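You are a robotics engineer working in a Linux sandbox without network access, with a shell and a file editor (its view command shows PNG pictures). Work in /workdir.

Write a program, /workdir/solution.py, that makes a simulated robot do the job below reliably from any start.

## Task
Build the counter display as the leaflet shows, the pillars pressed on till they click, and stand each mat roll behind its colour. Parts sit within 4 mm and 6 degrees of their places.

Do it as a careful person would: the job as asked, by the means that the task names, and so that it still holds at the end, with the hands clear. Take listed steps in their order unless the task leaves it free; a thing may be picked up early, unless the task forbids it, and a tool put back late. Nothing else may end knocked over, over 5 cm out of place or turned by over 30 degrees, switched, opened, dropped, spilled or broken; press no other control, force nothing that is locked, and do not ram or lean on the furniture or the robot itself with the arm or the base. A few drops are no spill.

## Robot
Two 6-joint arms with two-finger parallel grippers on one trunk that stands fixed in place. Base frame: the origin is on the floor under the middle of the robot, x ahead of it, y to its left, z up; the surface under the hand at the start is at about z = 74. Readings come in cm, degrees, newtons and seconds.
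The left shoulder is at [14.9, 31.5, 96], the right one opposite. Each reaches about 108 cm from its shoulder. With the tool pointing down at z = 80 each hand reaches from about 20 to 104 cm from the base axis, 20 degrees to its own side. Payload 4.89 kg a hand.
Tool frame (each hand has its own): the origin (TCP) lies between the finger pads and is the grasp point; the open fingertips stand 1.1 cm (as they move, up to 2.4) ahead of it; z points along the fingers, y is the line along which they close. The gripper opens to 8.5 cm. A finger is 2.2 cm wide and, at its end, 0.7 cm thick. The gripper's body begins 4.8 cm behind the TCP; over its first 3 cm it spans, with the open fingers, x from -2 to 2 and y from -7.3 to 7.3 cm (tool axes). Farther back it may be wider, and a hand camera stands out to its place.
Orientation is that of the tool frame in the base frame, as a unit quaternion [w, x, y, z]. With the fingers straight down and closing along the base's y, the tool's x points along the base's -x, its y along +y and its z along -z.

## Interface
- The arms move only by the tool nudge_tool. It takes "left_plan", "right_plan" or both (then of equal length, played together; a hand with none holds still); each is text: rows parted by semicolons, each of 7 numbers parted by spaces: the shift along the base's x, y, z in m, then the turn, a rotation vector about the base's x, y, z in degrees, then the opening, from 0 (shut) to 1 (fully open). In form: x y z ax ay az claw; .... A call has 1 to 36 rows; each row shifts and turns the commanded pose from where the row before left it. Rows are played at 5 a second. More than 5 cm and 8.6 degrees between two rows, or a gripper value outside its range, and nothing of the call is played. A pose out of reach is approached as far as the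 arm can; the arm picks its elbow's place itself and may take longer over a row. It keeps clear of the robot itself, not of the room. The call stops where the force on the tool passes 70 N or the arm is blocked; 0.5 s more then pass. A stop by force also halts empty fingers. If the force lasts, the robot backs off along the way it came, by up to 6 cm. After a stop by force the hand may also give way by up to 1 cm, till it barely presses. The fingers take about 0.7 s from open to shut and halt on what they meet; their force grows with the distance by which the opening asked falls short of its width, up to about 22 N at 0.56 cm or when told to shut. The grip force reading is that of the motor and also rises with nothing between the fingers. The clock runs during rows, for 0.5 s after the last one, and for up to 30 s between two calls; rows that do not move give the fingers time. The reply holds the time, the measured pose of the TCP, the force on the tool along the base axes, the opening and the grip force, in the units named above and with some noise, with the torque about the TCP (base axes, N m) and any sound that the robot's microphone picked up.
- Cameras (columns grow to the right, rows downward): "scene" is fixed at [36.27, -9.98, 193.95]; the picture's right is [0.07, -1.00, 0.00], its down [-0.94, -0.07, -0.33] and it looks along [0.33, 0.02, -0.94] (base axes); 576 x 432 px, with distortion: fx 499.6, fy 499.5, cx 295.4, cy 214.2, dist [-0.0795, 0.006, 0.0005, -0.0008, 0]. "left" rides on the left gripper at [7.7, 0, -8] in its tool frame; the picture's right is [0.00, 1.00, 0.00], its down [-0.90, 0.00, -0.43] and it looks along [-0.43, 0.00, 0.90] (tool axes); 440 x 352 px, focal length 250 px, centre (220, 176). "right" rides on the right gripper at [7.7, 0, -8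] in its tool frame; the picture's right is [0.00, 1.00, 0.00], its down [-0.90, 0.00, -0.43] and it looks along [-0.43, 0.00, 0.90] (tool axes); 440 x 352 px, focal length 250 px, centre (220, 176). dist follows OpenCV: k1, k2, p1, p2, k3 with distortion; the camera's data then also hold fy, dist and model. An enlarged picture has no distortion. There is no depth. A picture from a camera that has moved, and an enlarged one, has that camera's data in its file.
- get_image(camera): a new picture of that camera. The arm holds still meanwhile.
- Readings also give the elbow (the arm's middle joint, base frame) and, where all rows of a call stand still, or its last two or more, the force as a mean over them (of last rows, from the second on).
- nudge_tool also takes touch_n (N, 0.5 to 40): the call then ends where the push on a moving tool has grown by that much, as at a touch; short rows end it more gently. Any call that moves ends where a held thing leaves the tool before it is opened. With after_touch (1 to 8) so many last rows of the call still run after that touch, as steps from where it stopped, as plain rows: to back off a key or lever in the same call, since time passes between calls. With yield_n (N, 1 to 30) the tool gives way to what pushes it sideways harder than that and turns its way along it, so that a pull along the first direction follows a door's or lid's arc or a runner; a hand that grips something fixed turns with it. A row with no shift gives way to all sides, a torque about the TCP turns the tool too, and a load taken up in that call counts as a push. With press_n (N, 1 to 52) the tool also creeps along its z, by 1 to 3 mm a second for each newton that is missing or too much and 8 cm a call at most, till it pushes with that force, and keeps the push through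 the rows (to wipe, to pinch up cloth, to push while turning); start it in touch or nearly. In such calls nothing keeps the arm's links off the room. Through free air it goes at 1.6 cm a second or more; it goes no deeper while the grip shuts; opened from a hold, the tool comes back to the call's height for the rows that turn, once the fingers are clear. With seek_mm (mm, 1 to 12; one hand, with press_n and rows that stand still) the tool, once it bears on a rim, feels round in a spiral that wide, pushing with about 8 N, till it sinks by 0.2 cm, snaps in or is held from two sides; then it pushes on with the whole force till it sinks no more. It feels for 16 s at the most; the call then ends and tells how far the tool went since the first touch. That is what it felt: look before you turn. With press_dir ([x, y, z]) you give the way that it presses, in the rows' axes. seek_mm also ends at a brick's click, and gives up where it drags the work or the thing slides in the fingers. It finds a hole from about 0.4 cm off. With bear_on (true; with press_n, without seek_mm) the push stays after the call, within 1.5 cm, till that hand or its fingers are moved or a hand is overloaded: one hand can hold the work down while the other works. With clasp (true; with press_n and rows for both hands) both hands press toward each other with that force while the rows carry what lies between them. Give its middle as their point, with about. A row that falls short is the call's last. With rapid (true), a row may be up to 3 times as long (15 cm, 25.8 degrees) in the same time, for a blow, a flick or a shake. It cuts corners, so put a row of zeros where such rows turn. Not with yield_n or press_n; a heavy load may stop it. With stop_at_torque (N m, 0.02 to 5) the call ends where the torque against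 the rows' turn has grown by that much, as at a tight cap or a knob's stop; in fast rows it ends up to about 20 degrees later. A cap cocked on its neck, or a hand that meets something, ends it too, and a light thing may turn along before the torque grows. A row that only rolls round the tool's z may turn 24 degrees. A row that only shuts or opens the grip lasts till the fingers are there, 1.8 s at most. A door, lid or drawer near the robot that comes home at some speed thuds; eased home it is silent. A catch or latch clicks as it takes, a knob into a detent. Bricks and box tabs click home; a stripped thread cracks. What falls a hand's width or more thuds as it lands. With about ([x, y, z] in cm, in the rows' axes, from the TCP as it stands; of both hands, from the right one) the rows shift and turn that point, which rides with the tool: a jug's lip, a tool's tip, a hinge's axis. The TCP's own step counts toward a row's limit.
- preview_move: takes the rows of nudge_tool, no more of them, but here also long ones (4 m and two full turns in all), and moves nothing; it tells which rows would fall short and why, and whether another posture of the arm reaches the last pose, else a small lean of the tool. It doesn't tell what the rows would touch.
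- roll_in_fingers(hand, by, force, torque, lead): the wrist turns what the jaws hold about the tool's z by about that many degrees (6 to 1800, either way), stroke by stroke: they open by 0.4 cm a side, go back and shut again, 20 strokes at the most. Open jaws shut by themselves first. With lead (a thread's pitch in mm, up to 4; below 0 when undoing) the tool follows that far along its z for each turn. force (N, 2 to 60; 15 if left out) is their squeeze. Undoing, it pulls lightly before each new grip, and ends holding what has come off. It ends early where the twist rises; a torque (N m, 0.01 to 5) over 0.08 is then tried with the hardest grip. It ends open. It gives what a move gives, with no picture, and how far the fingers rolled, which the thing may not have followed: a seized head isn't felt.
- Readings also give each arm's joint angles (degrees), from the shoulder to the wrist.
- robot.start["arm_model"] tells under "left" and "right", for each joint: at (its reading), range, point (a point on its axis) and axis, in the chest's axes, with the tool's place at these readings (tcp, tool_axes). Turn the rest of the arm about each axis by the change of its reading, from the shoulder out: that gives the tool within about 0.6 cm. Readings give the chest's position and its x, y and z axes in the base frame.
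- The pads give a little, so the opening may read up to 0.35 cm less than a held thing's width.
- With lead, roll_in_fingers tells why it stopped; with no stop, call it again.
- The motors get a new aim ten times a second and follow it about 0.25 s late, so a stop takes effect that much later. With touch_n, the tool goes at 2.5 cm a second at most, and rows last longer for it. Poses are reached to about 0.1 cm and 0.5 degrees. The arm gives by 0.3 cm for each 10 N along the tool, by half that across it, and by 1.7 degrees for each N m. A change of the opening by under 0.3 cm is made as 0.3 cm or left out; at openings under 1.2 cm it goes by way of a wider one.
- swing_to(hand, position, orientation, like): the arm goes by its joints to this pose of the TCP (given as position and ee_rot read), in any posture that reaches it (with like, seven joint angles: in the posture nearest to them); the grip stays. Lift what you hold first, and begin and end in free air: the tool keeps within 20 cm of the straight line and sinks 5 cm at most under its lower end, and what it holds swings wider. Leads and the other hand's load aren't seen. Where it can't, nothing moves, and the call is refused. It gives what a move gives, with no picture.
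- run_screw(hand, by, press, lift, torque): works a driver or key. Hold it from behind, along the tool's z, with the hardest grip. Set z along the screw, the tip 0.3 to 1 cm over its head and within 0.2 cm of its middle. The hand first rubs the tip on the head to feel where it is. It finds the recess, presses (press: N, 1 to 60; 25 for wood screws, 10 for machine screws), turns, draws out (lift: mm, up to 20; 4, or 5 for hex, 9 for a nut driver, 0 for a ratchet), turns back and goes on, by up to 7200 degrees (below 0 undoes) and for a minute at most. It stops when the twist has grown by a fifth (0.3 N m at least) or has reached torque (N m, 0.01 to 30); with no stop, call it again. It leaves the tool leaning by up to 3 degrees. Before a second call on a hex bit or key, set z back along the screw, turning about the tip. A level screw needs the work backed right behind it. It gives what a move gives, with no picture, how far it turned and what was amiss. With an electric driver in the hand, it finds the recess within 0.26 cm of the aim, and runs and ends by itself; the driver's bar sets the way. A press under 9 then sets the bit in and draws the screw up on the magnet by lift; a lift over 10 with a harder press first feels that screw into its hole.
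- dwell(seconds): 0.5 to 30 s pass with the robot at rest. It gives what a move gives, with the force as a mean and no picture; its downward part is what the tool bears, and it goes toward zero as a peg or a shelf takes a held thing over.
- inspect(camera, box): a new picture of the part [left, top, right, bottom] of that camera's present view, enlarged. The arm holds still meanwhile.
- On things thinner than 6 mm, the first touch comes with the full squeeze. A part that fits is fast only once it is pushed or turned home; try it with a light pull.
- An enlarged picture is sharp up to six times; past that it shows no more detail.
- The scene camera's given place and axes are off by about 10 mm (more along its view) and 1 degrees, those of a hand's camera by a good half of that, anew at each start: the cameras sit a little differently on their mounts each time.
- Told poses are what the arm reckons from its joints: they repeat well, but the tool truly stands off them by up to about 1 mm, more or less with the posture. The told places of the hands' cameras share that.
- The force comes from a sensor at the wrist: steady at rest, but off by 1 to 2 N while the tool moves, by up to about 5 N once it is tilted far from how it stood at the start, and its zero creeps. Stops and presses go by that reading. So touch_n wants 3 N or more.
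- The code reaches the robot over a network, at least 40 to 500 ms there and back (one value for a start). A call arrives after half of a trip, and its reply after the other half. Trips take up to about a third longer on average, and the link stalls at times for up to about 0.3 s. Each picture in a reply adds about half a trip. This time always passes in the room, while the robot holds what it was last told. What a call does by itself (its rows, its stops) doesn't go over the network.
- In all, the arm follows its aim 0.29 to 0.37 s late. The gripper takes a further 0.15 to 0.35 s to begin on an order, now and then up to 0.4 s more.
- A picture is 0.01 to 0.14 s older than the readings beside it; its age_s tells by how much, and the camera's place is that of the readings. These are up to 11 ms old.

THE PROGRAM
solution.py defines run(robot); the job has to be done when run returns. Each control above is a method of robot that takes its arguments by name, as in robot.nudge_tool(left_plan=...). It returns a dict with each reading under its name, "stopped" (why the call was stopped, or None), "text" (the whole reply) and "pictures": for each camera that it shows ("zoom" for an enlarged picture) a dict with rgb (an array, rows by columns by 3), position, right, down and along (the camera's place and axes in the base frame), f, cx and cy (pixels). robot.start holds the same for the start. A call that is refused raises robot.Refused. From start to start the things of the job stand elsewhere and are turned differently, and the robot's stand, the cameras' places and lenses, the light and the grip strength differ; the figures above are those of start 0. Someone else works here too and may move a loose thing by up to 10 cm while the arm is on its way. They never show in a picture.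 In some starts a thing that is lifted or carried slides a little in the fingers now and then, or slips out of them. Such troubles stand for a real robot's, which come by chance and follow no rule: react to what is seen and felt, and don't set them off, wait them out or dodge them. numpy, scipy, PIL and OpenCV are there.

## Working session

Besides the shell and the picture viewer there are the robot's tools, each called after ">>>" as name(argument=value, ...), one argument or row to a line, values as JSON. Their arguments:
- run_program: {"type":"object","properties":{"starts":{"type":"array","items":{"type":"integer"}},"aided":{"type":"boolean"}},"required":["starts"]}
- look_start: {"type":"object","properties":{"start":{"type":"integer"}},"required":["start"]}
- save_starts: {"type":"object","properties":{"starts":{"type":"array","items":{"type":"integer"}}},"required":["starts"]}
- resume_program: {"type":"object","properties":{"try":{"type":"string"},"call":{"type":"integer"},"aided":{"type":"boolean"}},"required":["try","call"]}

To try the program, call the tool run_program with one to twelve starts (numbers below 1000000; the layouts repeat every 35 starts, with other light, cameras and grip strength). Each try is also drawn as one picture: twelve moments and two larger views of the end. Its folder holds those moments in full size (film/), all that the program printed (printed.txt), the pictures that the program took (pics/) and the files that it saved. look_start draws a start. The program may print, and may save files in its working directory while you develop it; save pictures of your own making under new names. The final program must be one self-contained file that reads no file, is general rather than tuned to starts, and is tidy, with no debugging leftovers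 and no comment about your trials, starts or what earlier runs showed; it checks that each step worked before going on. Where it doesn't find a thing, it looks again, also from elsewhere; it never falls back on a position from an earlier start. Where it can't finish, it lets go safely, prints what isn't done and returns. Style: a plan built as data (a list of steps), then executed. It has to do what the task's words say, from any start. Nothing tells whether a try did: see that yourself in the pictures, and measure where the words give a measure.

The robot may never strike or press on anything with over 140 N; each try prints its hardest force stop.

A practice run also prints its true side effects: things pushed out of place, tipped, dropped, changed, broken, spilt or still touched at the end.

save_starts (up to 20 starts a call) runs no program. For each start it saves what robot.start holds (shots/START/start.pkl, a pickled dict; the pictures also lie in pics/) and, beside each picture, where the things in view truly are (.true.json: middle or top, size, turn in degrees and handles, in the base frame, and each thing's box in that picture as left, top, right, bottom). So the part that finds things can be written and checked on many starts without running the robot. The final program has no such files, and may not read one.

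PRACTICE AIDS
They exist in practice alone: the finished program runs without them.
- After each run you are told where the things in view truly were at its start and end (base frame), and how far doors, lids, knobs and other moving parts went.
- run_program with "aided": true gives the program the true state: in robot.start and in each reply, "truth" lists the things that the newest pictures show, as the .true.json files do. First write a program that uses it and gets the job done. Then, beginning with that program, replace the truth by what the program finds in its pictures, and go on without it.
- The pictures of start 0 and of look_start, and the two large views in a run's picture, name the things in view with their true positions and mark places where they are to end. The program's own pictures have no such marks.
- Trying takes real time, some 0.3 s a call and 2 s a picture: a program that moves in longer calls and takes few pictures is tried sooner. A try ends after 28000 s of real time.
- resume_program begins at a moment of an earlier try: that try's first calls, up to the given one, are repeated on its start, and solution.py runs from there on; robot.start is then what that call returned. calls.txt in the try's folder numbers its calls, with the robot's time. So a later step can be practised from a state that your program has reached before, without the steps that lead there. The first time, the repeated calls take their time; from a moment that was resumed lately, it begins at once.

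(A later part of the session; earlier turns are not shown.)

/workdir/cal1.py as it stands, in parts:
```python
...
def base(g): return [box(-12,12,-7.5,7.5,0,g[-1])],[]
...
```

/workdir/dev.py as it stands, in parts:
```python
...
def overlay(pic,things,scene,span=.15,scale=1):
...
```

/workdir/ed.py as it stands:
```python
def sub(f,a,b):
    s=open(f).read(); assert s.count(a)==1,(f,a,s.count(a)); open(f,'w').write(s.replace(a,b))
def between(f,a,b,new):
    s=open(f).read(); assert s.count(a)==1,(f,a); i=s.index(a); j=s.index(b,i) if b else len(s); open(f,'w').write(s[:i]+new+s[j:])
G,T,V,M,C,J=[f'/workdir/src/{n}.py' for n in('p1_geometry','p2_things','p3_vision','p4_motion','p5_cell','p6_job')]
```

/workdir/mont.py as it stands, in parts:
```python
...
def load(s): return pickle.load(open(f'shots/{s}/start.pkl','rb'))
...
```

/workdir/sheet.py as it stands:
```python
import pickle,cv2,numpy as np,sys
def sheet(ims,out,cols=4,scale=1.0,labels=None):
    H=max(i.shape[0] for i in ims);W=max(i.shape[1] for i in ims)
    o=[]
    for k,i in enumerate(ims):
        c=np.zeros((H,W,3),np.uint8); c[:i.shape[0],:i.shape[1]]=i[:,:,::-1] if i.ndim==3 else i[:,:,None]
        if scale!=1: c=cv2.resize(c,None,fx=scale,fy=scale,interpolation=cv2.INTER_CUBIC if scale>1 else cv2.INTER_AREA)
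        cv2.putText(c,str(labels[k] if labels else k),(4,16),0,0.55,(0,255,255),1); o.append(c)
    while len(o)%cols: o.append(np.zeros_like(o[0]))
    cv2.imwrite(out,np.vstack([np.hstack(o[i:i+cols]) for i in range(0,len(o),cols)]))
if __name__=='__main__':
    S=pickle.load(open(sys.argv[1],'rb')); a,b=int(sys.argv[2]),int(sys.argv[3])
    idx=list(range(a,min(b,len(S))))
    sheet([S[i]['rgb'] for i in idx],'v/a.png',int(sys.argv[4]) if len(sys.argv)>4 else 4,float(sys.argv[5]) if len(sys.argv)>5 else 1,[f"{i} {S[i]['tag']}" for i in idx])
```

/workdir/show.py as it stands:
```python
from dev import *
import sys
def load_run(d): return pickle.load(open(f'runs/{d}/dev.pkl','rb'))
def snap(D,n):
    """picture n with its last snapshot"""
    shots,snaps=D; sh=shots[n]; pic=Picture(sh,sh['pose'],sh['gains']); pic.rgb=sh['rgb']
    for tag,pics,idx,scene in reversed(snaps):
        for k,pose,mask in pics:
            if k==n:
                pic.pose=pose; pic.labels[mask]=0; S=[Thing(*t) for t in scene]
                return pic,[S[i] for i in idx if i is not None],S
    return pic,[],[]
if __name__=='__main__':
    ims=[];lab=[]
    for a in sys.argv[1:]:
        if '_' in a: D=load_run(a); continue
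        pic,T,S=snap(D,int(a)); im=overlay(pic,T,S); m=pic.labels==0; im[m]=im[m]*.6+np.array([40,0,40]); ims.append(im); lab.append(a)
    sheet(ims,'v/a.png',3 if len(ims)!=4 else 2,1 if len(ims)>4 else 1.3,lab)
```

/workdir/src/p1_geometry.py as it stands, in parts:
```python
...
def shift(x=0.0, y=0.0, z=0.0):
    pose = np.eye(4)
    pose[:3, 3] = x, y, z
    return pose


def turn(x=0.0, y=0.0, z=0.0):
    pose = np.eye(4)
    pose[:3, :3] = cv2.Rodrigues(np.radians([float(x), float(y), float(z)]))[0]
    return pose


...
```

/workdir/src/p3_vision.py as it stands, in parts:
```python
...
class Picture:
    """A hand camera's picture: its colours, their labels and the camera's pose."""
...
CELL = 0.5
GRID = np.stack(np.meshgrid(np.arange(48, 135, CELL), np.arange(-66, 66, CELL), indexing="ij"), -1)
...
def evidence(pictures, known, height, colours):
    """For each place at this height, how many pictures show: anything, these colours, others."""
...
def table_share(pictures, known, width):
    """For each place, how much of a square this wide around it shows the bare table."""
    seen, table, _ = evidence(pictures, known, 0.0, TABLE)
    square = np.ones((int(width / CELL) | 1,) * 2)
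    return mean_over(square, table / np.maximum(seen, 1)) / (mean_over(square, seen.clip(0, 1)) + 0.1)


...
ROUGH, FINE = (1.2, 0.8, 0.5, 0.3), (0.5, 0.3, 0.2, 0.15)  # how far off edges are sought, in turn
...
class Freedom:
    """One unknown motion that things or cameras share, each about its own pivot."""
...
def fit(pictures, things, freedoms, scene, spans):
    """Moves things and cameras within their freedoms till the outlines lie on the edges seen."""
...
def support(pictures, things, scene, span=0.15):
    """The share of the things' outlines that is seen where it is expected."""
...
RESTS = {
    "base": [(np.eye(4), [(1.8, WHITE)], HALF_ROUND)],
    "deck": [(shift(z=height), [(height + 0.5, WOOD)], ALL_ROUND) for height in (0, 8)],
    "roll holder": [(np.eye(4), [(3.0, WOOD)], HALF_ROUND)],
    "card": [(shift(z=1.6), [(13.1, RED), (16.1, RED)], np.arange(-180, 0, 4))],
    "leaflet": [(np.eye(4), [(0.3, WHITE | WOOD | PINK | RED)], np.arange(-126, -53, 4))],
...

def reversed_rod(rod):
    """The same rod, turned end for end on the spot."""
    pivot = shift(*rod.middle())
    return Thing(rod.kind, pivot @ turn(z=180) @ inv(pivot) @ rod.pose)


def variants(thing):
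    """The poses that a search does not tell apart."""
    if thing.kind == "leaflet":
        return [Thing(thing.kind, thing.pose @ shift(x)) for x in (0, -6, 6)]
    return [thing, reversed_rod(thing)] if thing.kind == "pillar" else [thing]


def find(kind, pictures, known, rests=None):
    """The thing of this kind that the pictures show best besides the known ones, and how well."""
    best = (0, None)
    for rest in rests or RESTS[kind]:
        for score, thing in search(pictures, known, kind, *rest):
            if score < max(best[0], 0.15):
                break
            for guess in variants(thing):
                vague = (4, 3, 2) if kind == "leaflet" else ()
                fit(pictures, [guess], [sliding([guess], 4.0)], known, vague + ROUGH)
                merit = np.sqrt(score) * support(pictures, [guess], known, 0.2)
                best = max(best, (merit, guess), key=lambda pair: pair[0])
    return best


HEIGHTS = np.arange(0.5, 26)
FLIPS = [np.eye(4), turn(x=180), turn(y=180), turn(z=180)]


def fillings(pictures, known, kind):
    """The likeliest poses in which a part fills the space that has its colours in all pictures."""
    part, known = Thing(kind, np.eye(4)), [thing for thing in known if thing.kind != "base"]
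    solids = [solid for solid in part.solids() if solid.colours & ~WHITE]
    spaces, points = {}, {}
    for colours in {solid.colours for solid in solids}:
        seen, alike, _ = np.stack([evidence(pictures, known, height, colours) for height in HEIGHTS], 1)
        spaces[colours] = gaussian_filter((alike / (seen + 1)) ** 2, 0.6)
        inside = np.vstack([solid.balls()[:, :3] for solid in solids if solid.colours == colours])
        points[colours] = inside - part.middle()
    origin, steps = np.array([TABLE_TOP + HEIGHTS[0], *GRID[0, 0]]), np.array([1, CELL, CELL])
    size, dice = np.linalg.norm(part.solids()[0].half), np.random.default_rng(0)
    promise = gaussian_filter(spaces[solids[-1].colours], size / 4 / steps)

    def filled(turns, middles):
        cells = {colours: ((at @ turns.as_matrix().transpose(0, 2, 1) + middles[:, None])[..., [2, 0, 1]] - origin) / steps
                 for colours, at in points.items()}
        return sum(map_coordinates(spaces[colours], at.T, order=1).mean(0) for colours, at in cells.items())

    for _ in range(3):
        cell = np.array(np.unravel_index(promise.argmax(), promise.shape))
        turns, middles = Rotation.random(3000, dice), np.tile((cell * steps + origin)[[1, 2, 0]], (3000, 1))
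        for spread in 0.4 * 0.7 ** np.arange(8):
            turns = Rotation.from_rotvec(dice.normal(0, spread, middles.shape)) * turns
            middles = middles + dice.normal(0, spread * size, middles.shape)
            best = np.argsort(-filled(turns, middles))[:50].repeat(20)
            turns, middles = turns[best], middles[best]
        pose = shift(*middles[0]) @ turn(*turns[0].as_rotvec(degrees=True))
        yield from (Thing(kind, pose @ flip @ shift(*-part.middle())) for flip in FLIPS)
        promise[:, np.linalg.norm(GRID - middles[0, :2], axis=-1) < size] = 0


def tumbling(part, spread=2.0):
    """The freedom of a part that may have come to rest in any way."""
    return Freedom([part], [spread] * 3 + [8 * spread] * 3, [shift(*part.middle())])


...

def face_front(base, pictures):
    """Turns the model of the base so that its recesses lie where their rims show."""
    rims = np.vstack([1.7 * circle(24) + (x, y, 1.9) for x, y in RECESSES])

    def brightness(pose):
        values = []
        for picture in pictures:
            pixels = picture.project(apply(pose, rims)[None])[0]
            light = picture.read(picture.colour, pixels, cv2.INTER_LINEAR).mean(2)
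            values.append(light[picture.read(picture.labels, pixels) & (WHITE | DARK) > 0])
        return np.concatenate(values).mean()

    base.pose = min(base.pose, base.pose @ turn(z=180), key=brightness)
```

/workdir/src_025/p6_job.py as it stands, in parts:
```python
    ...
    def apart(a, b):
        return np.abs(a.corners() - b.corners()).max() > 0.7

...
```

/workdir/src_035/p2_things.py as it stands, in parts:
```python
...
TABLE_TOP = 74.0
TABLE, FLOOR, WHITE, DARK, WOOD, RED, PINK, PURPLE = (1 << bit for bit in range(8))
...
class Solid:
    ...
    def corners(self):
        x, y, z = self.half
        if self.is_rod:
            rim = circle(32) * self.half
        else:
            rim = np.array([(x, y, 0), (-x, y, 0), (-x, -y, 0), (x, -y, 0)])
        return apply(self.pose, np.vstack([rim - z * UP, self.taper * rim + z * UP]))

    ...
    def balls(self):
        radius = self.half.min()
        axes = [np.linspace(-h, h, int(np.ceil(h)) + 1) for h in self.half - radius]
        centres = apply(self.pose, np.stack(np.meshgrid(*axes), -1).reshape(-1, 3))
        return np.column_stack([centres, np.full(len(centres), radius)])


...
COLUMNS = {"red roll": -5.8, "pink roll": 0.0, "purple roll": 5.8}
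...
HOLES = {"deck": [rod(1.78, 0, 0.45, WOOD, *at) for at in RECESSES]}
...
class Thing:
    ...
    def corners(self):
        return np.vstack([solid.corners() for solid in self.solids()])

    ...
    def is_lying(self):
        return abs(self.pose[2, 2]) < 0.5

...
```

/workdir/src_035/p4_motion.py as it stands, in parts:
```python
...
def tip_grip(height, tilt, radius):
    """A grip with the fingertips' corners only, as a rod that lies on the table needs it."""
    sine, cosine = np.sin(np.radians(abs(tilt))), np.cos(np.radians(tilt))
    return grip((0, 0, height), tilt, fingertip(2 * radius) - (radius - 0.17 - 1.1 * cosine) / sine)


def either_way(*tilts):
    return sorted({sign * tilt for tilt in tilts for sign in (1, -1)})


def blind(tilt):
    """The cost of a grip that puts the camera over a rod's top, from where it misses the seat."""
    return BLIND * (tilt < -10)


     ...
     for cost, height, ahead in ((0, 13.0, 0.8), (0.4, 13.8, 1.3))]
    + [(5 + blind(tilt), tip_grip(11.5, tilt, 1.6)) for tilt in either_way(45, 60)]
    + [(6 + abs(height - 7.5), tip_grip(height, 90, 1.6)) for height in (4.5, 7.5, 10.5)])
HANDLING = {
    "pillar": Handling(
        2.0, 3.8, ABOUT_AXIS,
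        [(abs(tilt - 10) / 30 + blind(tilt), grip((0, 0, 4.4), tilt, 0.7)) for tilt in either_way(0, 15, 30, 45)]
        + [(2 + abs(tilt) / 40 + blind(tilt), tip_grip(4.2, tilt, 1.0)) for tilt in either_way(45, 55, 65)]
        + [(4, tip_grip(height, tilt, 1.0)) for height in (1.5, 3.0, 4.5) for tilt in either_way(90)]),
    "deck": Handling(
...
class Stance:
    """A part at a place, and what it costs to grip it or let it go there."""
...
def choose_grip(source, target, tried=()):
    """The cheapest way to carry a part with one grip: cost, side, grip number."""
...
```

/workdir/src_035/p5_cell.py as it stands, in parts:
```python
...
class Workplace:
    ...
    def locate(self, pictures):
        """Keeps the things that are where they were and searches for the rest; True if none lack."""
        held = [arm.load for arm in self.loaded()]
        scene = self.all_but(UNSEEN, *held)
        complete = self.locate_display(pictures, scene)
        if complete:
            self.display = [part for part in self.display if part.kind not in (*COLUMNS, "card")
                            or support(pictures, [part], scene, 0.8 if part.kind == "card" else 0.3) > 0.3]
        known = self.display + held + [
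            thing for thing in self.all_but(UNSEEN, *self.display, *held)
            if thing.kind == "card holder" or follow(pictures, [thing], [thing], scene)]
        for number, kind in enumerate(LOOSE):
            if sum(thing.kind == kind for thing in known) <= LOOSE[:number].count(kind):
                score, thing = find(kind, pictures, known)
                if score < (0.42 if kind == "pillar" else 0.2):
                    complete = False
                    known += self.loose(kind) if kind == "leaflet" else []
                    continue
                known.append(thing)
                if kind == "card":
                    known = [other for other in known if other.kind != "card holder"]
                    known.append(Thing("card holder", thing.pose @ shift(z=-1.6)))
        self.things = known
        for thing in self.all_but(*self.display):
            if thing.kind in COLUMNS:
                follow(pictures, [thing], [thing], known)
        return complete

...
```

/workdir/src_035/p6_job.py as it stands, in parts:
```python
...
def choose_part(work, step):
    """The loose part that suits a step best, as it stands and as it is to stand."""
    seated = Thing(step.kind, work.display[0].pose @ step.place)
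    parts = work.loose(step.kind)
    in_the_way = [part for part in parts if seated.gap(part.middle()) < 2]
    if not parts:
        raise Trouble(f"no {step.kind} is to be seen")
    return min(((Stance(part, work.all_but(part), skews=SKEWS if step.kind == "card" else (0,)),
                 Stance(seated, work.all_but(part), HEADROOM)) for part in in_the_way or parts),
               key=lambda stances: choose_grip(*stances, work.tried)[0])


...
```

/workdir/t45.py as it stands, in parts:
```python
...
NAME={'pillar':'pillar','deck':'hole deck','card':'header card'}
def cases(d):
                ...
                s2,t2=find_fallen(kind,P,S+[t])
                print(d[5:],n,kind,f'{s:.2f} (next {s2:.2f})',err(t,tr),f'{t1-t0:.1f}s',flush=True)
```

View /workdir/v/b.png

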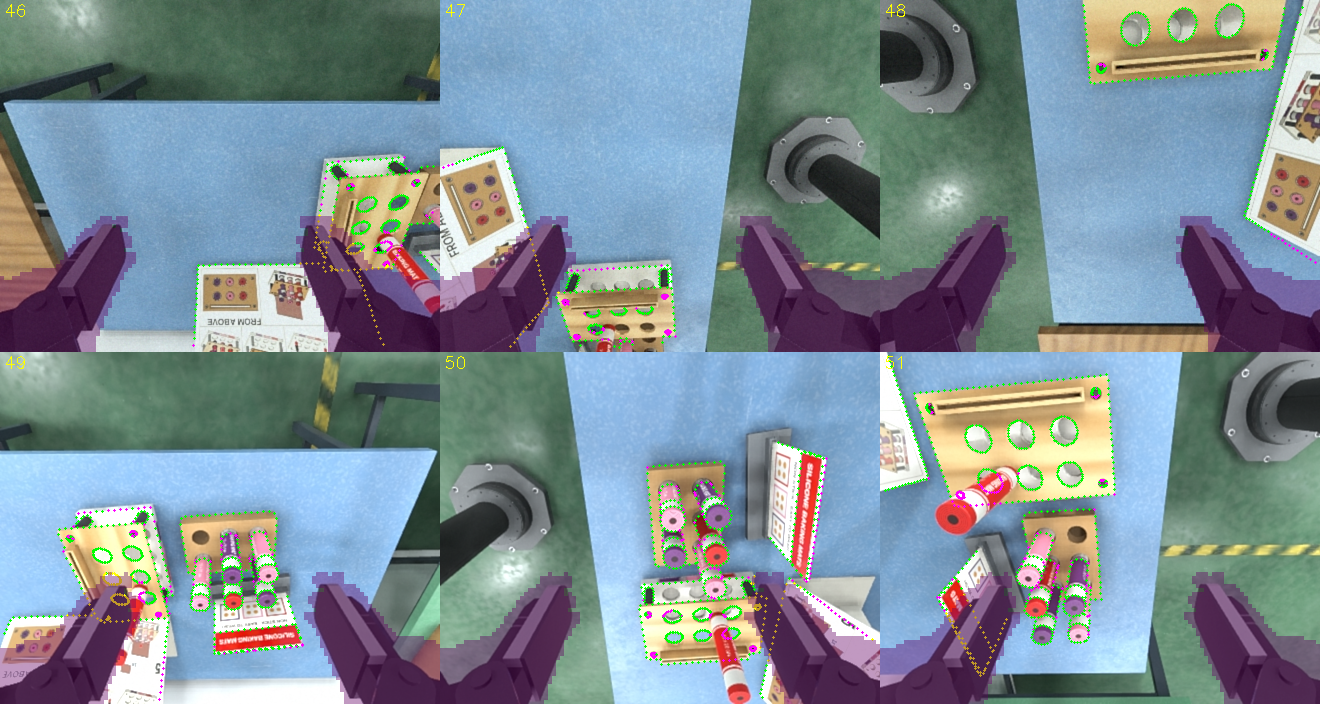

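View /workdir/v/a.png

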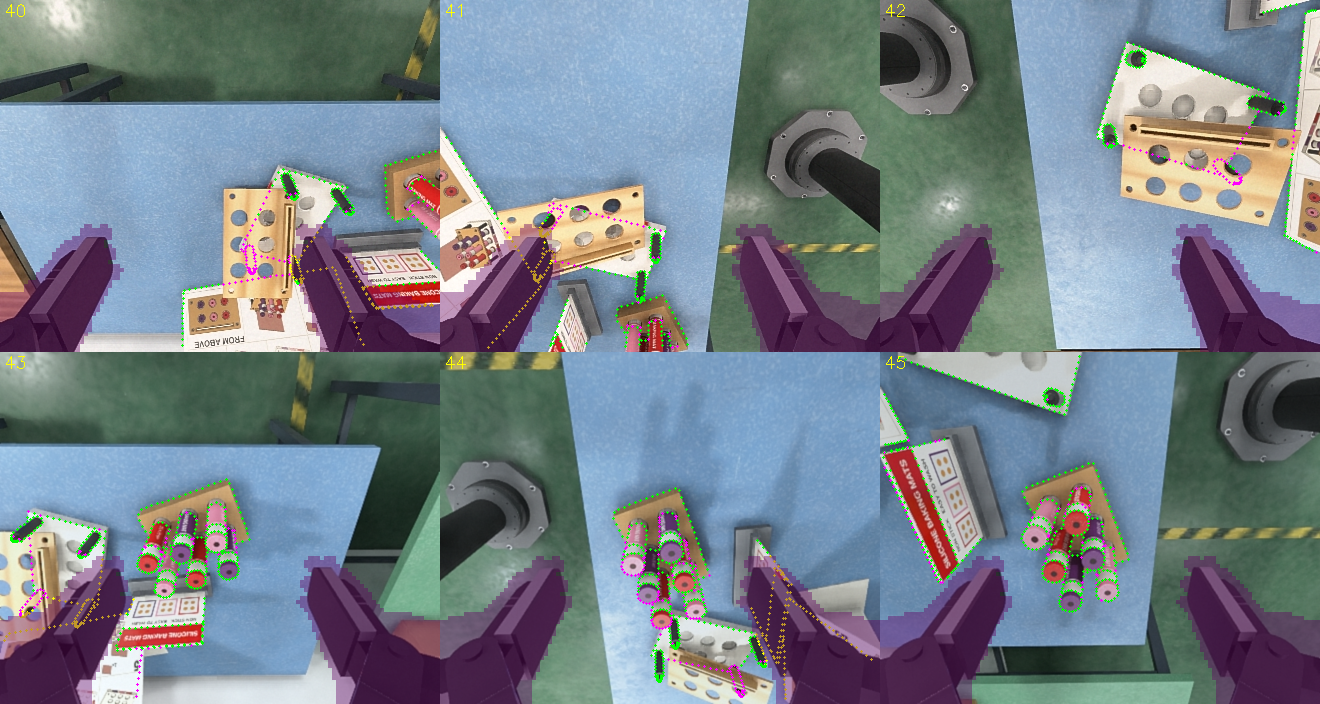

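```bash
cd /workdir && cat > e50.py <<'EOF'
from ed import *
between(V,'HEIGHTS = np.arange','def face_front','''HEIGHTS = np.arange(0.5, 26)
FLIPS = [np.eye(4), turn(x=180), turn(y=180), turn(z=180)]


def probes(part, dice):
    """A part's telling colours, and points from its middle that have them and that have not."""
    body = part.solids()[0]
    solids = [solid for solid in part.solids() if solid.colours and not solid.colours & WHITE]
    points = dice.uniform(-1, 1, (4000, 3)) * (body.half + 2 * (body.half > 0.5))
    gap = np.min([solid.gap(points + part.middle()) for solid in solids], axis=0)
    for hole in part.solids(HOLES):
        gap = np.maximum(gap, hole.half[0] - np.hypot(*(points - hole.pose[:3, 3]).T[:2]))
    return solids[0].colours, points[gap < 0.1][:80], points[(gap > 0.6) & (gap < 2)][:120]


def search_space(pictures, known, kind):
    """The likeliest poses for a part, at any height and slant: it is filled, its surroundings not."""
    part, dice = Thing(kind, np.eye(4)), np.random.default_rng(0)
    colours, inside, around = probes(part, dice)
    known = [thing for thing in known if thing.kind != "base"]
    seen, alike, _ = np.stack([evidence(pictures, known, height, colours) for height in HEIGHTS], -1)
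    origin, steps = np.array([*GRID[0, 0], TABLE_TOP + HEIGHTS[0]]), np.array([CELL, CELL, 1])
    size = np.linalg.norm(part.solids()[0].half)
    promise = gaussian_filter((alike / (seen + 1)) ** 3, size / 5 / steps)
    promise *= table_share(pictures, known, 12 + 2 * size)[..., None] > 0.3

    def share(points, turns, middles):
        cells = (points @ turns.as_matrix().transpose(0, 2, 1) + middles[:, None] - origin) / steps
        found, shown = (map_coordinates(counts, cells.T, order=1).mean(0) for counts in (alike, seen))
        return found / (shown + 0.5)

    for _ in range(5):
        cell = np.array(np.unravel_index(promise.argmax(), promise.shape))
        turns, middles = Rotation.random(3000, dice), np.tile(cell * steps + origin, (3000, 1))
        for spread in 0.3 * 0.7 ** np.arange(9):
            turns = Rotation.from_rotvec(dice.normal(0, spread, middles.shape)) * turns
            middles = middles + dice.normal(0, spread * size, middles.shape)
            scores = share(inside, turns, middles) * (1 - share(around, turns, middles))
            best = np.argsort(-scores)[:50].repeat(16)
            turns, middles = turns[best], middles[best]
        yield scores.max(), shift(*middles[0]) @ turn(*turns[0].as_rotvec(degrees=True))
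        promise[np.linalg.norm(GRID - (cell * steps + origin)[:2], axis=-1) < size] = 0


def tumbling(part, spread=2.0):
    """The freedom of a part that may have come to rest in any way."""
    return Freedom([part], [spread] * 3 + [8 * spread] * 3, [shift(*part.middle())])


def find_fallen(kind, pictures, known):
    """Like find, for a part that may rest anywhere and at any slant."""
    best, middle = (0, None), Thing(kind, np.eye(4)).middle()
    for score, pose in search_space(pictures, known, kind):
        for guess in (Thing(kind, pose @ flip @ shift(*-middle)) for flip in FLIPS):
            fit(pictures, [guess], [tumbling(guess)], known, (2, 1.5) + ROUGH + FINE)
            sup = support(pictures, [guess], known, 0.2)
            if DEBUG: print('   ', f'{score:.2f} {sup:.2f}', pose[:3, 3], guess.middle(), guess.pose[:3, 2])
            best = max(best, (sup, guess), key=lambda pair: pair[0])
        if best[0] > 0.8:
            break
    return best
DEBUG = 0


''')
EOF
python3 e50.py; cat dev.py | head -30; sed -i 's/^                s2,t2=.*//; s/ (next {s2:.2f})//' t45.py; time python3 t45.py 035,025_start8
```

```text
import glob,pickle,time,numpy as np,cv2
from sheet import sheet
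np.set_printoptions(precision=2,suppress=True,linewidth=170)
exec(''.join(open(f).read() for f in sorted(glob.glob('/workdir/src/p*.py'))))
STARTS=(1,2,3,5,6,9,10,11,14,17,18,22)
def told(shot):
    T=np.eye(4); u,_,v=np.linalg.svd(np.column_stack([shot['right'],shot['down'],shot['along']])); T[:3,:3]=u@v; T[:3,3]=shot['position']; return T
def dataset(s):
    S=pickle.load(open(f'/workdir/runs/008_start{s}/shots.pkl','rb')); P=[]
    for side in('right','left'):
        q=[p for p in S if p['side']==side]
        off=np.mean([(told(p)@inv(CAMERA))[:3,3]-p['p'] for p in q],0)
        for p in q:
            cam=shift(*-off)@told(p); pic=Picture(p,cam,np.ones(3,np.float32)); pic.side=side; pic.tag=p['tag']; pic.rgb=p['rgb']; pic.told=cam.copy()
            b=hand_balls(p['gap']); b[:,:3]=apply(cam@inv(CAMERA),b[:,:3]); pic.blot(b,0.5); P.append(pic)
    T={(t['name'],tuple(t['centre'])):t for p in S for t in p['truth']}
    return P,list(T.values())
PAL=np.zeros((256,3),np.uint8)
for k,c in zip((TABLE,FLOOR,WHITE,DARK,WOOD,RED,PINK,PURPLE),((90,130,220),(0,120,0),(255,255,255),(60,60,60),(220,160,60),(255,0,0),(255,150,200),(130,0,200))): PAL[k]=c
def overlay(pic,things,scene,span=.15,scale=1):
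    im=cv2.resize(pic.rgb,None,fx=scale,fy=scale,interpolation=cv2.INTER_CUBIC)
    for t in things:
        if t.kind=='card holder': continue
        P,N,C=expected_edges(pic,t,scene)
        if not len(P): continue
        o,seen=measure_edges(pic,P,N,C,span)
        for u,a,b in zip(pic.project(P)[0],o,seen):
            cv2.circle(im,tuple(np.int32((u+.5)*scale).tolist()),1,(0,255,0) if np.isfinite(a) else (255,0,255) if b else (255,255,0),-1)
    return im
035_start43 15 pillar 0.63 true [77.2, -8.4, 77.0] err [19.57 67.65 -0.5 ] tilt 71/90 9.0s
035_start43 33 pillar 0.90 true [77.2, -8.4, 77.0] err [ 0.12  0.06 -0.07] tilt 89/90 2.5s
035_start43 47 pillar 0.92 true [77.2, -8.4, 77.0] err [ 0.08  0.07 -0.07] tilt 89/90 2.6s
035_start47 15 pillar 0.58 true [91.8, 0.7, 79.5] err [ 6.11 63.63 -1.97] tilt 96/0 9.0s
035_start47 34 pillar 0.94 true [77.1, 9.4, 79.7] err [-0.01  0.03 -1.08] tilt 179/0 2.5s
035_start48 46 red roll 0.66 true [88.1, 8.9, 90.1] err [-0.04 -0.07 -0.01] tilt 0/0 11.6s
035_start48 69 red roll 0.64 true [84.8, 6.2, 90.1] err [-0.03 -0.09  0.02] tilt 0/180 11.4s
035_start49 40 deck 0.94 true [90.4, -16.3, 81.8] err [ 0.03 -0.08 -0.  ] tilt 23/23 6.4s
035_start51 15 pillar 0.96 true [88.4, 5.2, 79.5] err [-0.05 -0.07 -0.98] tilt 179/0 2.5s
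035_start51 31 pillar 0.95 true [88.2, 5.1, 79.5] err [ 0.06 -0.12 -1.06] tilt 179/0 2.6s
035_start51 48 pillar 0.95 true [88.2, 5.1, 79.5] err [ 0.05 -0.1  -1.09] tilt 179/0 2.5s
035_start51 63 pillar 0.95 true [88.2, 5.1, 79.5] err [ 0.02 -0.1  -1.07] tilt 179/0 2.6s
035_start52 23 pillar 0.94 true [87.7, -10.4, 79.7] err [ 0.    0.07 -1.22] tilt 178/0 2.6s
035_start52 69 pillar 0.70 true [104.4, 4.0, 79.7] err [ 2.58  0.4  -4.4 ] tilt 117/0 9.8s
025_start8 53 card 0.93 true [98.5, 16.4, 75.2] err [-0.03  0.04  0.02] tilt 98/97 5.5s
real	1m24.721s
user	1m24.470s
sys	0m0.283s
```

```bash
cd /workdir && cat > t46.py <<'EOF'
from t45 import *
import dev
dev.DEBUG=1
for d,nn in [a.split(':') for a in sys.argv[1:]]:
    for kind,P,S,tr,n in cases(d):
        if n==int(nn):
            print(d,n,[(x['centre'],x['tilt']) for x in tr if x['name']==NAME.get(kind,'mat roll')]); s,t=find_fallen(kind,P,S)
            sheet([overlay(p,[t],S) for p in P],f'v/{d}_{n}.png',3,1)
EOF
python3 t46.py 035_start43:15 035_start47:15 035_start52:69 | awk 'NR==1 || /start/ || NR%4==0'
```

```text
035_start43 15 [([77.2, -8.4, 77.0], 90), ([62.2, -24.7, 77.5], 0), ([61.6, -35.5, 77.5], 0), ([61.2, -31.1, 77.5], 0)]
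    0.62 0.39 [63.61  1.48 98.27] [63.64  1.45 97.91] [-0.61  0.69 -0.38]
    0.49 0.23 [99.76 64.92 75.77] [99.71 65.48 76.14] [-0.73  0.47 -0.5 ]
    0.51 0.45 [98.37 59.96 75.83] [98.88 59.56 75.77] [ 0.73  0.54 -0.41]
    0.53 0.18 [62.64  0.72 95.75] [61.19  0.55 93.96] [ 0.75 -0.64  0.18]
    0.48 0.62 [97.32 59.08 76.52] [96.99 60.26 76.  ] [-0.07 -0.94  0.32]
035_start47 15 [([91.8, 0.7, 79.5], 0), ([74.2, -16.7, 75.0], 90), ([66.0, -25.1, 77.5], 0), ([76.3, -32.8, 77.5], 0)]
    0.58 0.40 [63.58  1.69 97.98] [63.43  1.33 98.09] [-0.28  0.74 -0.61]
    0.58 0.27 [63.75  1.36 98.03] [63.68  1.32 96.7 ] [-0.25  0.92 -0.31]
    0.46 0.58 [96.54 62.47 79.02] [97.79 64.87 77.58] [ 0.21 -0.97 -0.1 ]
    0.46 0.48 [96.94 62.83 78.37] [96.54 63.14 79.63] [ 0.44 -0.76 -0.48]
    0.55 0.38 [103.1   64.52  77.85] [100.88  62.72  77.59] [-0.39  0.59 -0.71]
035_start52 69 [([80.7, 4.0, 79.6], 0), ([104.4, 4.0, 79.7], 0), ([75.8, -26.0, 77.5], 0), ([86.1, 14.0, 79.6], 0)]
    0.60 0.22 [64.3   0.53 98.64] [61.91  1.65 95.46] [-0.25 -0.8  -0.54]
    0.57 0.28 [64.06  1.15 98.05] [61.54  2.07 95.11] [ 0.37 -0.82  0.45]
    0.55 0.28 [101.45  64.63  77.01] [101.49  65.44  76.28] [ 0.56 -0.24  0.79]
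    0.66 0.55 [104.78   4.18  77.07] [107.12   4.43  74.94] [-0.92 -0.14  0.38]
    0.50 0.49 [99.05 63.35 76.62] [99.27 63.71 76.04] [ 0.28  0.8  -0.52]
```

```bash
cd /workdir && cat > e51.py <<'EOF'
from ed import *
sub(V,'''    known = [thing for thing in known if thing.kind != "base"]
    seen, alike, _ = np.stack([evidence(pictures, known, height, colours) for height in HEIGHTS], -1)
''','''    masks = [thing for thing in known if thing.kind != "base"]
    seen, alike, _ = np.stack([evidence(pictures, masks, height, colours) for height in HEIGHTS], -1)
''')
sub(V,'''    promise *= table_share(pictures, known, 12 + 2 * size)[..., None] > 0.3
''','''    promise *= table_share(pictures, known, 12 + 2 * size)[..., None] > 0.55
    promise[..., HEIGHTS > size + max(thing.middle()[2] - TABLE_TOP for thing in known)] = 0
''')
EOF
python3 e51.py; grep -n "DROP\|!!\|LOCATE" runs/035_start44/log.txt runs/035_start45/log.txt | cut -c1-330
```

```text
runs/035_start44/log.txt:1:  82.0 #32   LOCATE True base* 0.97 deck 0.98 leaf 0.88 card 0.86 red  0.73 pink 0.77 purp 0.75 red  0.70 pink 0.76 purp 0.72 roll 0.97 pill 0.92 pill 0.87 pill 0.83 pill 0.86
runs/035_start44/log.txt:22: 200.3 #71     DROP pillar 1/12 [77.24 -14.81 82.51]
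runs/035_start44/log.txt:23: 205.7 #74     !! hover Trouble the pillar has slipped out of the fingers
runs/035_start44/log.txt:25: 250.8 #88   LOCATE True base* 0.88 pill* 0.87 pill* 0.91 deck 0.99 leaf 0.90 card 0.87 red  0.70 pink 0.74 purp 0.67 red  0.72 pink 0.72 purp 0.71 roll 0.95 pill 0.91 pill 0.86
runs/035_start44/log.txt:40: 333.8 #115    DROP pillar 12/24 [79.94 5.83 81.92]
runs/035_start44/log.txt:41: 339.0 #118    !! hover Trouble the pillar has slipped out of the fingers
runs/035_start44/log.txt:43: 383.0 #132  LOCATE True base* 0.89 pill* 0.90 pill* 0.90 pill* 0.84 deck 0.98 leaf 0.91 card 0.86 red  0.68 pink 0.73 purp 0.67 red  0.67 pink 0.69 purp 0.73 roll 0.94 pill 0.90
runs/035_start44/log.txt:59: 462.2 #160     DROP deck 3/19 [93.77 -13.42 79.73]
runs/035_start44/log.txt:60: 467.4 #163     !! set_down Trouble the deck has slipped out of the fingers
runs/035_start44/log.txt:62: 510.8 #177  LOCATE True base* 0.85 pill* 0.93 pill* 0.92 pill* 0.87 pill* 0.87 leaf 0.90 card 0.87 red  0.70 pink 0.76 purp 0.67 red  0.70 pink 0.70 purp 0.73 roll 0.95 deck 0.99
runs/035_start44/log.txt:91: 686.0 #242    DROP pink roll 8/18 [86.72 39.75 100.74]
runs/035_start44/log.txt:93: 691.3 #245    !! hover Trouble the pink roll has slipped out of the fingers
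runs/035_start44/log.txt:95: 732.5 #259  LOCATE True base* 0.64 pill* 0.26 pill* 0.50 pill* 0.39 pill* 0.53 deck* 0.96 purp* 0.76 purp* 0.71 leaf 0.89 card 0.66 red  0.73 pink 0.73 red  0.70 roll 0.95 pink 0.73
runs/035_start44/log.txt:104: 772.1 #274    !! move_over Trouble no grip serves for the pink roll
runs/035_start44/log.txt:106: 815.3 #288  LOCATE True base* 0.65 pill* 0.26 pill* 0.42 pill* 0.44 pill* 0.41 deck* 0.95 purp* 0.70 purp* 0.75 pink* 0.73 leaf 0.88 card 0.69 red  0.71 red  0.70 roll 0.95 pink 0.75
runs/035_start44/log.txt:108: 815.3 #288    !! move_over Trouble no grip serves for the pink roll
runs/035_start44/log.txt:110: 862.6 #302  LOCATE True base* 0.64 pill* 0.26 pill* 0.53 pill* 0.43 pill* 0.49 deck* 0.95 purp* 0.69 purp* 0.72 pink* 0.74 leaf 0.89 card 0.68 red  0.71 red  0.72 roll 0.95 pink 0.78
runs/035_start44/log.txt:112: 862.6 #302    !! move_over Trouble no grip serves for the pink roll
runs/035_start44/log.txt:114: 910.2 #316  LOCATE True base* 0.65 pill* 0.26 pill* 0.36 pill* 0.34 pill* 0.48 deck* 0.95 purp* 0.71 purp* 0.72 pink* 0.77 leaf 0.88 card 0.68 red  0.72 red  0.71 roll 0.95 pink 0.79
runs/035_start44/log.txt:116: 910.2 #316    !! move_over Trouble no grip serves for the pink roll
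runs/035_start44/log.txt:118: 957.6 #330  LOCATE True base* 0.64 pill* 0.26 pill* 0.37 pill* 0.48 pill* 0.40 deck* 0.96 purp* 0.69 purp* 0.72 pink* 0.78 leaf 0.89 card 0.66 red  0.69 red  0.67 roll 0.95 pink 0.73
runs/035_start44/log.txt:120: 957.6 #330    !! move_over Trouble no grip serves for the pink roll
runs/035_start45/log.txt:1:  87.1 #32   LOCATE True base* 0.98 deck 0.99 leaf 0.79 card 0.81 red  0.52 pink 0.69 purp 0.71 red  0.63 pink 0.63 purp 0.55 roll 0.92 pill 0.78 [-.18 .35 0] pill 0.78 pill 0.78 pill 0.82
runs/035_start45/log.txt:81: 538.4 #197    DROP red roll 2/17 [77.58 28.55 89.57]
runs/035_start45/log.txt:82: 544.1 #200    !! hover Trouble the red roll has slipped out of the fingers
runs/035_start45/log.txt:84: 588.2 #214  LOCATE True base* 0.69 pill* 0.52 pill* 0.00 pill* 0.46 pill* 0.53 deck* 0.97 purp* 0.69 purp* 0.73 pink* 0.77 pink* 0.76 leaf 0.71 card 0.74 red  0.60 roll 0.96 red  0.49 [.62 .21 -1.10]
runs/035_start45/log.txt:93: 638.4 #230    !! move_over Trouble no grip serves for the red roll
runs/035_start45/log.txt:95: 684.8 #244  LOCATE True base* 0.65 pill* 0.49 pill* 0.00 pill* 0.41 pill* 0.52 deck* 0.93 purp* 0.73 purp* 0.75 pink* 0.76 pink* 0.76 red * 0.75 leaf 0.71 card 0.77 roll 0.96 red  0.47 [.62 .19 -1.10]
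runs/035_start45/log.txt:97: 684.8 #244    !! move_over Trouble no grip serves for the red roll
runs/035_start45/log.txt:99: 734.6 #258  LOCATE True base* 0.63 pill* 0.44 pill* 0.00 pill* 0.45 pill* 0.62 deck* 0.94 purp* 0.70 purp* 0.75 pink* 0.76 pink* 0.77 red * 0.76 leaf 0.73 card 0.76 roll 0.96 red  0.47 [.65 .20 -1.10]
runs/035_start45/log.txt:101: 734.6 #258    !! move_over Trouble no grip serves for the red roll
runs/035_start45/log.txt:103: 783.4 #272  LOCATE True base* 0.67 pill* 0.52 pill* 0.00 pill* 0.46 pill* 0.59 deck* 0.95 purp* 0.69 purp* 0.73 pink* 0.77 pink* 0.78 red * 0.77 leaf 0.73 card 0.75 roll 0.97 red  0.48 [.64 .21 -1.10]
runs/035_start45/log.txt:105: 783.4 #272    !! move_over Trouble no grip serves for the red roll
runs/035_start45/log.txt:107: 832.5 #286  LOCATE True base* 0.62 pill* 0.53 pill* 0.00 pill* 0.43 pill* 0.51 deck* 0.94 purp* 0.70 purp* 0.75 pink* 0.78 pink* 0.75 red * 0.74 leaf 0.73 card 0.78 roll 0.97 red  0.49 [.64 .20 -1.10]
runs/035_start45/log.txt:109: 832.5 #286    !! move_over Trouble no grip serves for the red roll
```

```bash
cd /workdir && cat > t47.py <<'EOF'
from show import *
def last_locate(d):
    shots,snaps=load_run(d)
    for tag,pics,idx,scene in reversed(snaps):
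        if tag=='locate':
            P=[]
            for k,pose,mask in pics:
                p=Picture(shots[k],pose,shots[k]['gains']); p.labels[mask]=0; p.rgb=shots[k]['rgb']; P.append(p)
            return P,[Thing(*t) for t in scene]
if __name__=='__main__':
    ims=[]
    for d in sys.argv[1:]:
        P,S=last_locate(d); ims+=[overlay(p,S,S) for p in P[3:6]]
    sheet(ims,'v/a.png',3,1)
EOF
python3 t47.py 035_start44 035_start45
```

```text
(no output)
```

View /workdir/v/a.png

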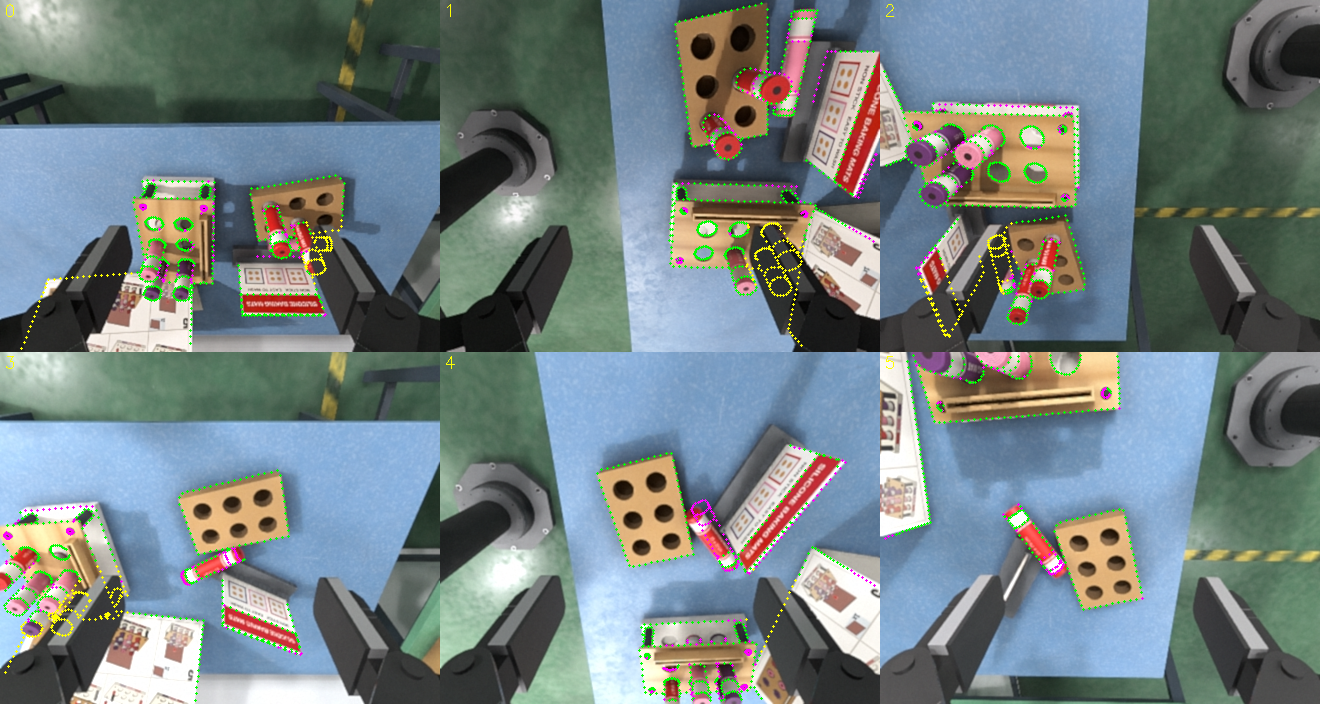

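```bash
cd /workdir && cat > t48.py <<'EOF'
# share of lying rods (rolled against something) for which a grip serves
from t47 import *
import dev
kind=sys.argv[1]; rng=np.random.default_rng(1); ok=n=0; used={}
for d in sorted(glob.glob('runs/032_*')):
    shots,snaps=load_run(d[5:]); L=[s for s in snaps if s[0]=='locate']
    S=[Thing(*t) for t in L[0][3]]; base=S[0]
    if kind!='pillar':
        S=[t for t in S if t.kind not in('pillar','deck')]+[Thing('deck',base.pose@shift(z=8))]
        rolls=[t for t in S if t.kind in COLUMNS]; src=rolls[0].pose[:3,3]
    else: src=[t for t in S if t.kind=='pillar'][0].pose[:3,3]
    for k in range(10):
        T=[t for t in S if not(kind!='pillar' and t in rolls and rng.random()<.6)]
        while True:
            p=src+(base.pose[:3,3]-src)*rng.random()+rng.normal(0,8,3); p[2]=74
            part=Thing(kind,shift(*p)@turn(z=rng.uniform(0,360))@RESTS[kind][1][0])
            def room(q):
                b=q.solids()[0].balls(); return min((t.gap(b[:,:3])-b[:,3]).min() for t in T)
            if room(part)>0.1: break
        step=shift(*part.pose[:3,1]*.1)
        for _ in range(100):
            if room(part)<.1: break
            part.pose=step@part.pose
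        st=Stance(part,T,skews=(0,)); c,side,num=choose_grip(st,st); n+=1; ok+=c<np.inf; used[num]=used.get(num,0)+1
print(ok,n,used)
EOF
time python3 t48.py "red roll" & python3 t48.py pillar; wait
```

```text
88 120 {None: 32, np.int64(16): 3, np.int64(12): 2, np.int64(7): 61, np.int64(9): 13, np.int64(15): 5, np.int64(13): 1, np.int64(14): 3}
75 120 {np.int64(11): 8, np.int64(15): 2, None: 45, np.int64(10): 32, np.int64(14): 7, np.int64(13): 9, np.int64(18): 3, np.int64(17): 2, np.int64(16): 4, np.int64(12): 7, np.int64(9): 1}
real	0m20.840s
user	0m20.302s
sys	0m0.398s
```

```bash
cd /workdir && cat > t49.py <<'EOF'
from show import *
ims=[]
for d in sorted(glob.glob('runs/032_*')):
    shots,snaps=load_run(d[5:])
    for which in (0,-1):
        tag,pics,idx,scene=[s for s in snaps if s[0]=='locate'][which]
        P=[]
        for k,pose,mask in pics:
            p=Picture(shots[k],pose,shots[k]['gains']); p.labels[mask]=0; P.append(p)
        seen,table,_=evidence(P,[],0.0,TABLE)
        m=cv2.morphologyEx(np.uint8((table>0)&(table==seen)),cv2.MORPH_OPEN,np.ones((7,7),np.uint8))
        ys=GRID[0,:,1]; front=GRID[m.argmax(0),0,0]; use=(np.abs(ys)<45)&m.any(0)
        from scipy.stats import siegelslopes
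        a,b=siegelslopes(front[use],ys[use])
        print(d[5:],f'edge {b:.2f} yaw {np.degrees(a):.2f} resid q {np.percentile(front[use]-a*ys[use]-b,[5,25,75,90])}',end=' | ')
    print(); ims.append(np.uint8(np.dstack([m*255,table/np.maximum(seen,1)*255,seen*40])))
sheet(ims,'v/a.png',4,1.2)
EOF
python3 t49.py; python3 - <<'EOF'
import json,glob
for f in sorted(glob.glob('/workdir/shots/1/**/*.true.json',recursive=True))[:1]:
    print([ (x['name']) for x in json.load(open(f))] if isinstance(json.load(open(f)),list) else json.load(open(f)).keys())
EOF
```

```text
032_start35 edge 58.50 yaw -0.00 resid q [ 0.   0.  21.5 23.6] | 032_start35 edge 58.50 yaw 0.00 resid q [-0.5  0.   0.  41.6] | 
032_start36 edge 63.00 yaw 0.00 resid q [ 0.    0.    5.38 42.5 ] | 032_start36 edge 63.50 yaw 0.00 resid q [-0.5 -0.5  0.   0. ] | 
032_start37 edge 63.00 yaw 0.00 resid q [0.  0.  0.  3.5] | 032_start37 edge 65.93 yaw 3.96 resid q [-5.76 -4.07 32.51 41.12] | 
032_start38 edge 58.50 yaw 0.00 resid q [0.  0.  4.5 7.6] | 032_start38 edge 58.50 yaw 0.00 resid q [-0.5  0.   0.   0. ] | 
032_start39 edge 58.00 yaw 0.00 resid q [ 0.  0.  0. 19.] | 032_start39 edge 58.13 yaw 0.17 resid q [-0.13 -0.07  0.3   0.34] | 
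032_start40 edge 58.00 yaw 0.00 resid q [0.  0.  0.5 4.6] | 032_start40 edge 58.50 yaw 0.00 resid q [-0.5 -0.5  0.   0. ] | 
032_start41 edge 58.50 yaw 0.00 resid q [0.  0.  3.5 9.5] | 032_start41 edge 58.50 yaw 0.00 resid q [-0.5  0.   0.   0. ] | 
032_start42 edge 63.00 yaw -0.00 resid q [ 0.   0.  18.  18.5] | 032_start42 edge 63.00 yaw 0.00 resid q [ 0.   0.   0.  45.1] | 
032_start46 edge 68.00 yaw -0.00 resid q [0.  0.  0.5 0.5] | 032_start46 edge 68.00 yaw 0.00 resid q [0. 0. 0. 0.] | 
032_start50 edge 63.50 yaw -0.00 resid q [-0.5  0.   0.   5. ] | 032_start50 edge 63.50 yaw 0.00 resid q [-0.5  0.   0.   0. ] | 
032_start55 edge 58.00 yaw 0.00 resid q [0.  0.  0.  0.5] | 032_start55 edge 58.00 yaw 0.00 resid q [0.  0.  0.  0.5] | 
032_start59 edge 58.50 yaw 0.00 resid q [-0.5  0.   0.5  3. ] | 032_start59 edge 58.50 yaw 0.00 resid q [-0.5 -0.5  0.   0. ] | 
dict_keys(['time_s', 'things'])
```

View /workdir/v/a.png

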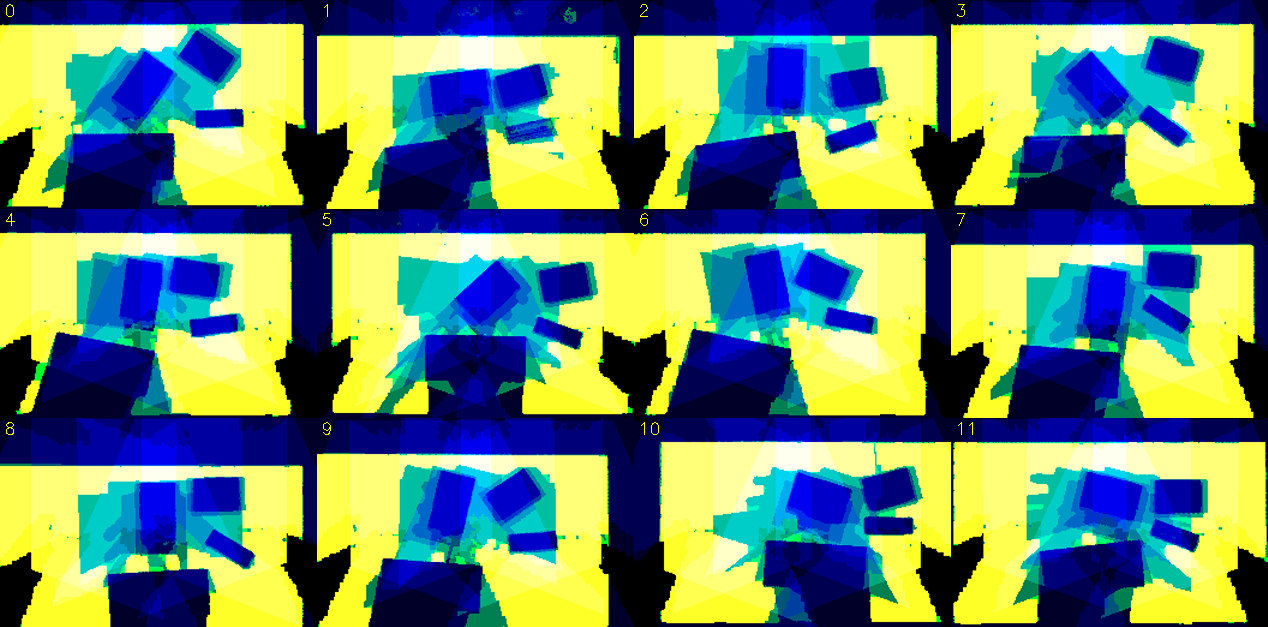

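```bash
cd /workdir && cat > e52.py <<'EOF'
from ed import *
between(V,'def reversed_rod','def find(kind','''def variants(thing):
    """The poses that a search does not tell apart."""
    if thing.kind == "leaflet":
        return [Thing(thing.kind, thing.pose @ shift(x)) for x in (0, -6, 6)]
    if thing.kind == "pillar" and thing.is_lying():
        return [thing, Thing(thing.kind, thing.pose @ shift(z=6) @ turn(x=180))]
    return [thing]


''')
between(V,'def find_fallen','def face_front','''def find_fallen(kind, pictures, known):
    """The part of this kind that the pictures show best in any pose, and its support."""
    best, middle = (0, None), Thing(kind, np.eye(4)).middle()
    for pose in search_space(pictures, known, kind):
        for guess in (Thing(kind, pose @ flip @ shift(*-middle)) for flip in FLIPS):
            if kind != "pillar" or guess.pose[2, 2] > -0.7:  # a pillar cannot stand on its peg
                fit(pictures, [guess], [tumbling(guess)], known, (2, 1.5) + ROUGH + FINE)
                best = max(best, (support(pictures, [guess], known, 0.2), guess), key=lambda pair: pair[0])
        if best[0] > 0.8:
            break
    return best


def look_for(kind, pictures, known, may_have_fallen):
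    """A further thing of this kind, or None."""
    score, thing = find(kind, pictures, known)
    thing = thing if score > (0.42 if kind == "pillar" else 0.2) else None
    shown = support(pictures, [thing], known, 0.2) if thing else 0
    if may_have_fallen and shown < 0.85:
        rival_shown, rival = find_fallen(kind, pictures, known)
        if rival_shown > max(shown + 0.08, 0.72 if kind in ("pillar", "deck") else 0.55):
            return rival
    return thing


''')
sub(V,'yield scores.max(), shift','yield shift')
sub(C,'''                score, thing = find(kind, pictures, known)
                if score < (0.42 if kind == "pillar" else 0.2):
''','''                thing = look_for(kind, pictures, known, self.setbacks and kind in HANDLING)
                if not thing:
''')
sub(C,'''                if kind == "card":
''','''                if kind == "card" and np.allclose(thing.pose[2, 2:], (1, TABLE_TOP + 1.6)):
''')
sub(M,'''    + [(5 + blind(tilt), tip_grip(11.5, tilt, 1.6)) for tilt in either_way(45, 60)]
    + [(6 + abs(height - 7.5), tip_grip(height, 90, 1.6)) for height in (4.5, 7.5, 10.5)])''',
'''    + [(cost + blind(tilt), tip_grip(height, tilt, 1.6))
       for cost, height in ((5, 11.5), (7, 13.8)) for tilt in either_way(45, 60)]
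    + [(6 + abs(height - 7.5), tip_grip(height, tilt, 1.6))
       for height in (7.5, 10.5, 13.5) for tilt in either_way(90, 115)])''')
sub(M,'''        + [(4, tip_grip(height, tilt, 1.0)) for height in (1.5, 3.0, 4.5) for tilt in either_way(90)]),''',
'''        + [(4 + abs(height - 3), tip_grip(height, tilt, 1.0))
           for height in (0.8, 2.0, 3.0, 4.0, 5.2) for tilt in either_way(60, 90, 120)]),''')
sub(J,'''    in_the_way = [part for part in parts if seated.gap(part.middle()) < 2]
''','''    in_the_way = ([part for part in parts if seated.gap(part.middle()) < 2]
                  or [part for part in parts if part.corners()[:, 2].min() > TABLE_TOP + 1.5])
''')
EOF
python3 e52.py; grep -n "reversed_rod" src/*; python3 t48.py "red roll" & python3 t48.py pillar; wait
```

```text
93 120 {np.int64(17): 2, np.int64(24): 3, None: 27, np.int64(12): 2, np.int64(7): 61, np.int64(9): 13, np.int64(20): 4, np.int64(13): 1, np.int64(23): 3, np.int64(19): 1, np.int64(28): 2, np.int64(27): 1}
85 120 {np.int64(11): 7, np.int64(26): 6, None: 35, np.int64(10): 31, np.int64(40): 2, np.int64(23): 3, np.int64(14): 6, np.int64(28): 2, np.int64(27): 3, np.int64(39): 3, np.int64(17): 5, np.int64(15): 1, np.int64(29): 5, np.int64(21): 2, np.int64(35): 2, np.int64(12): 6, np.int64(38): 1}
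```

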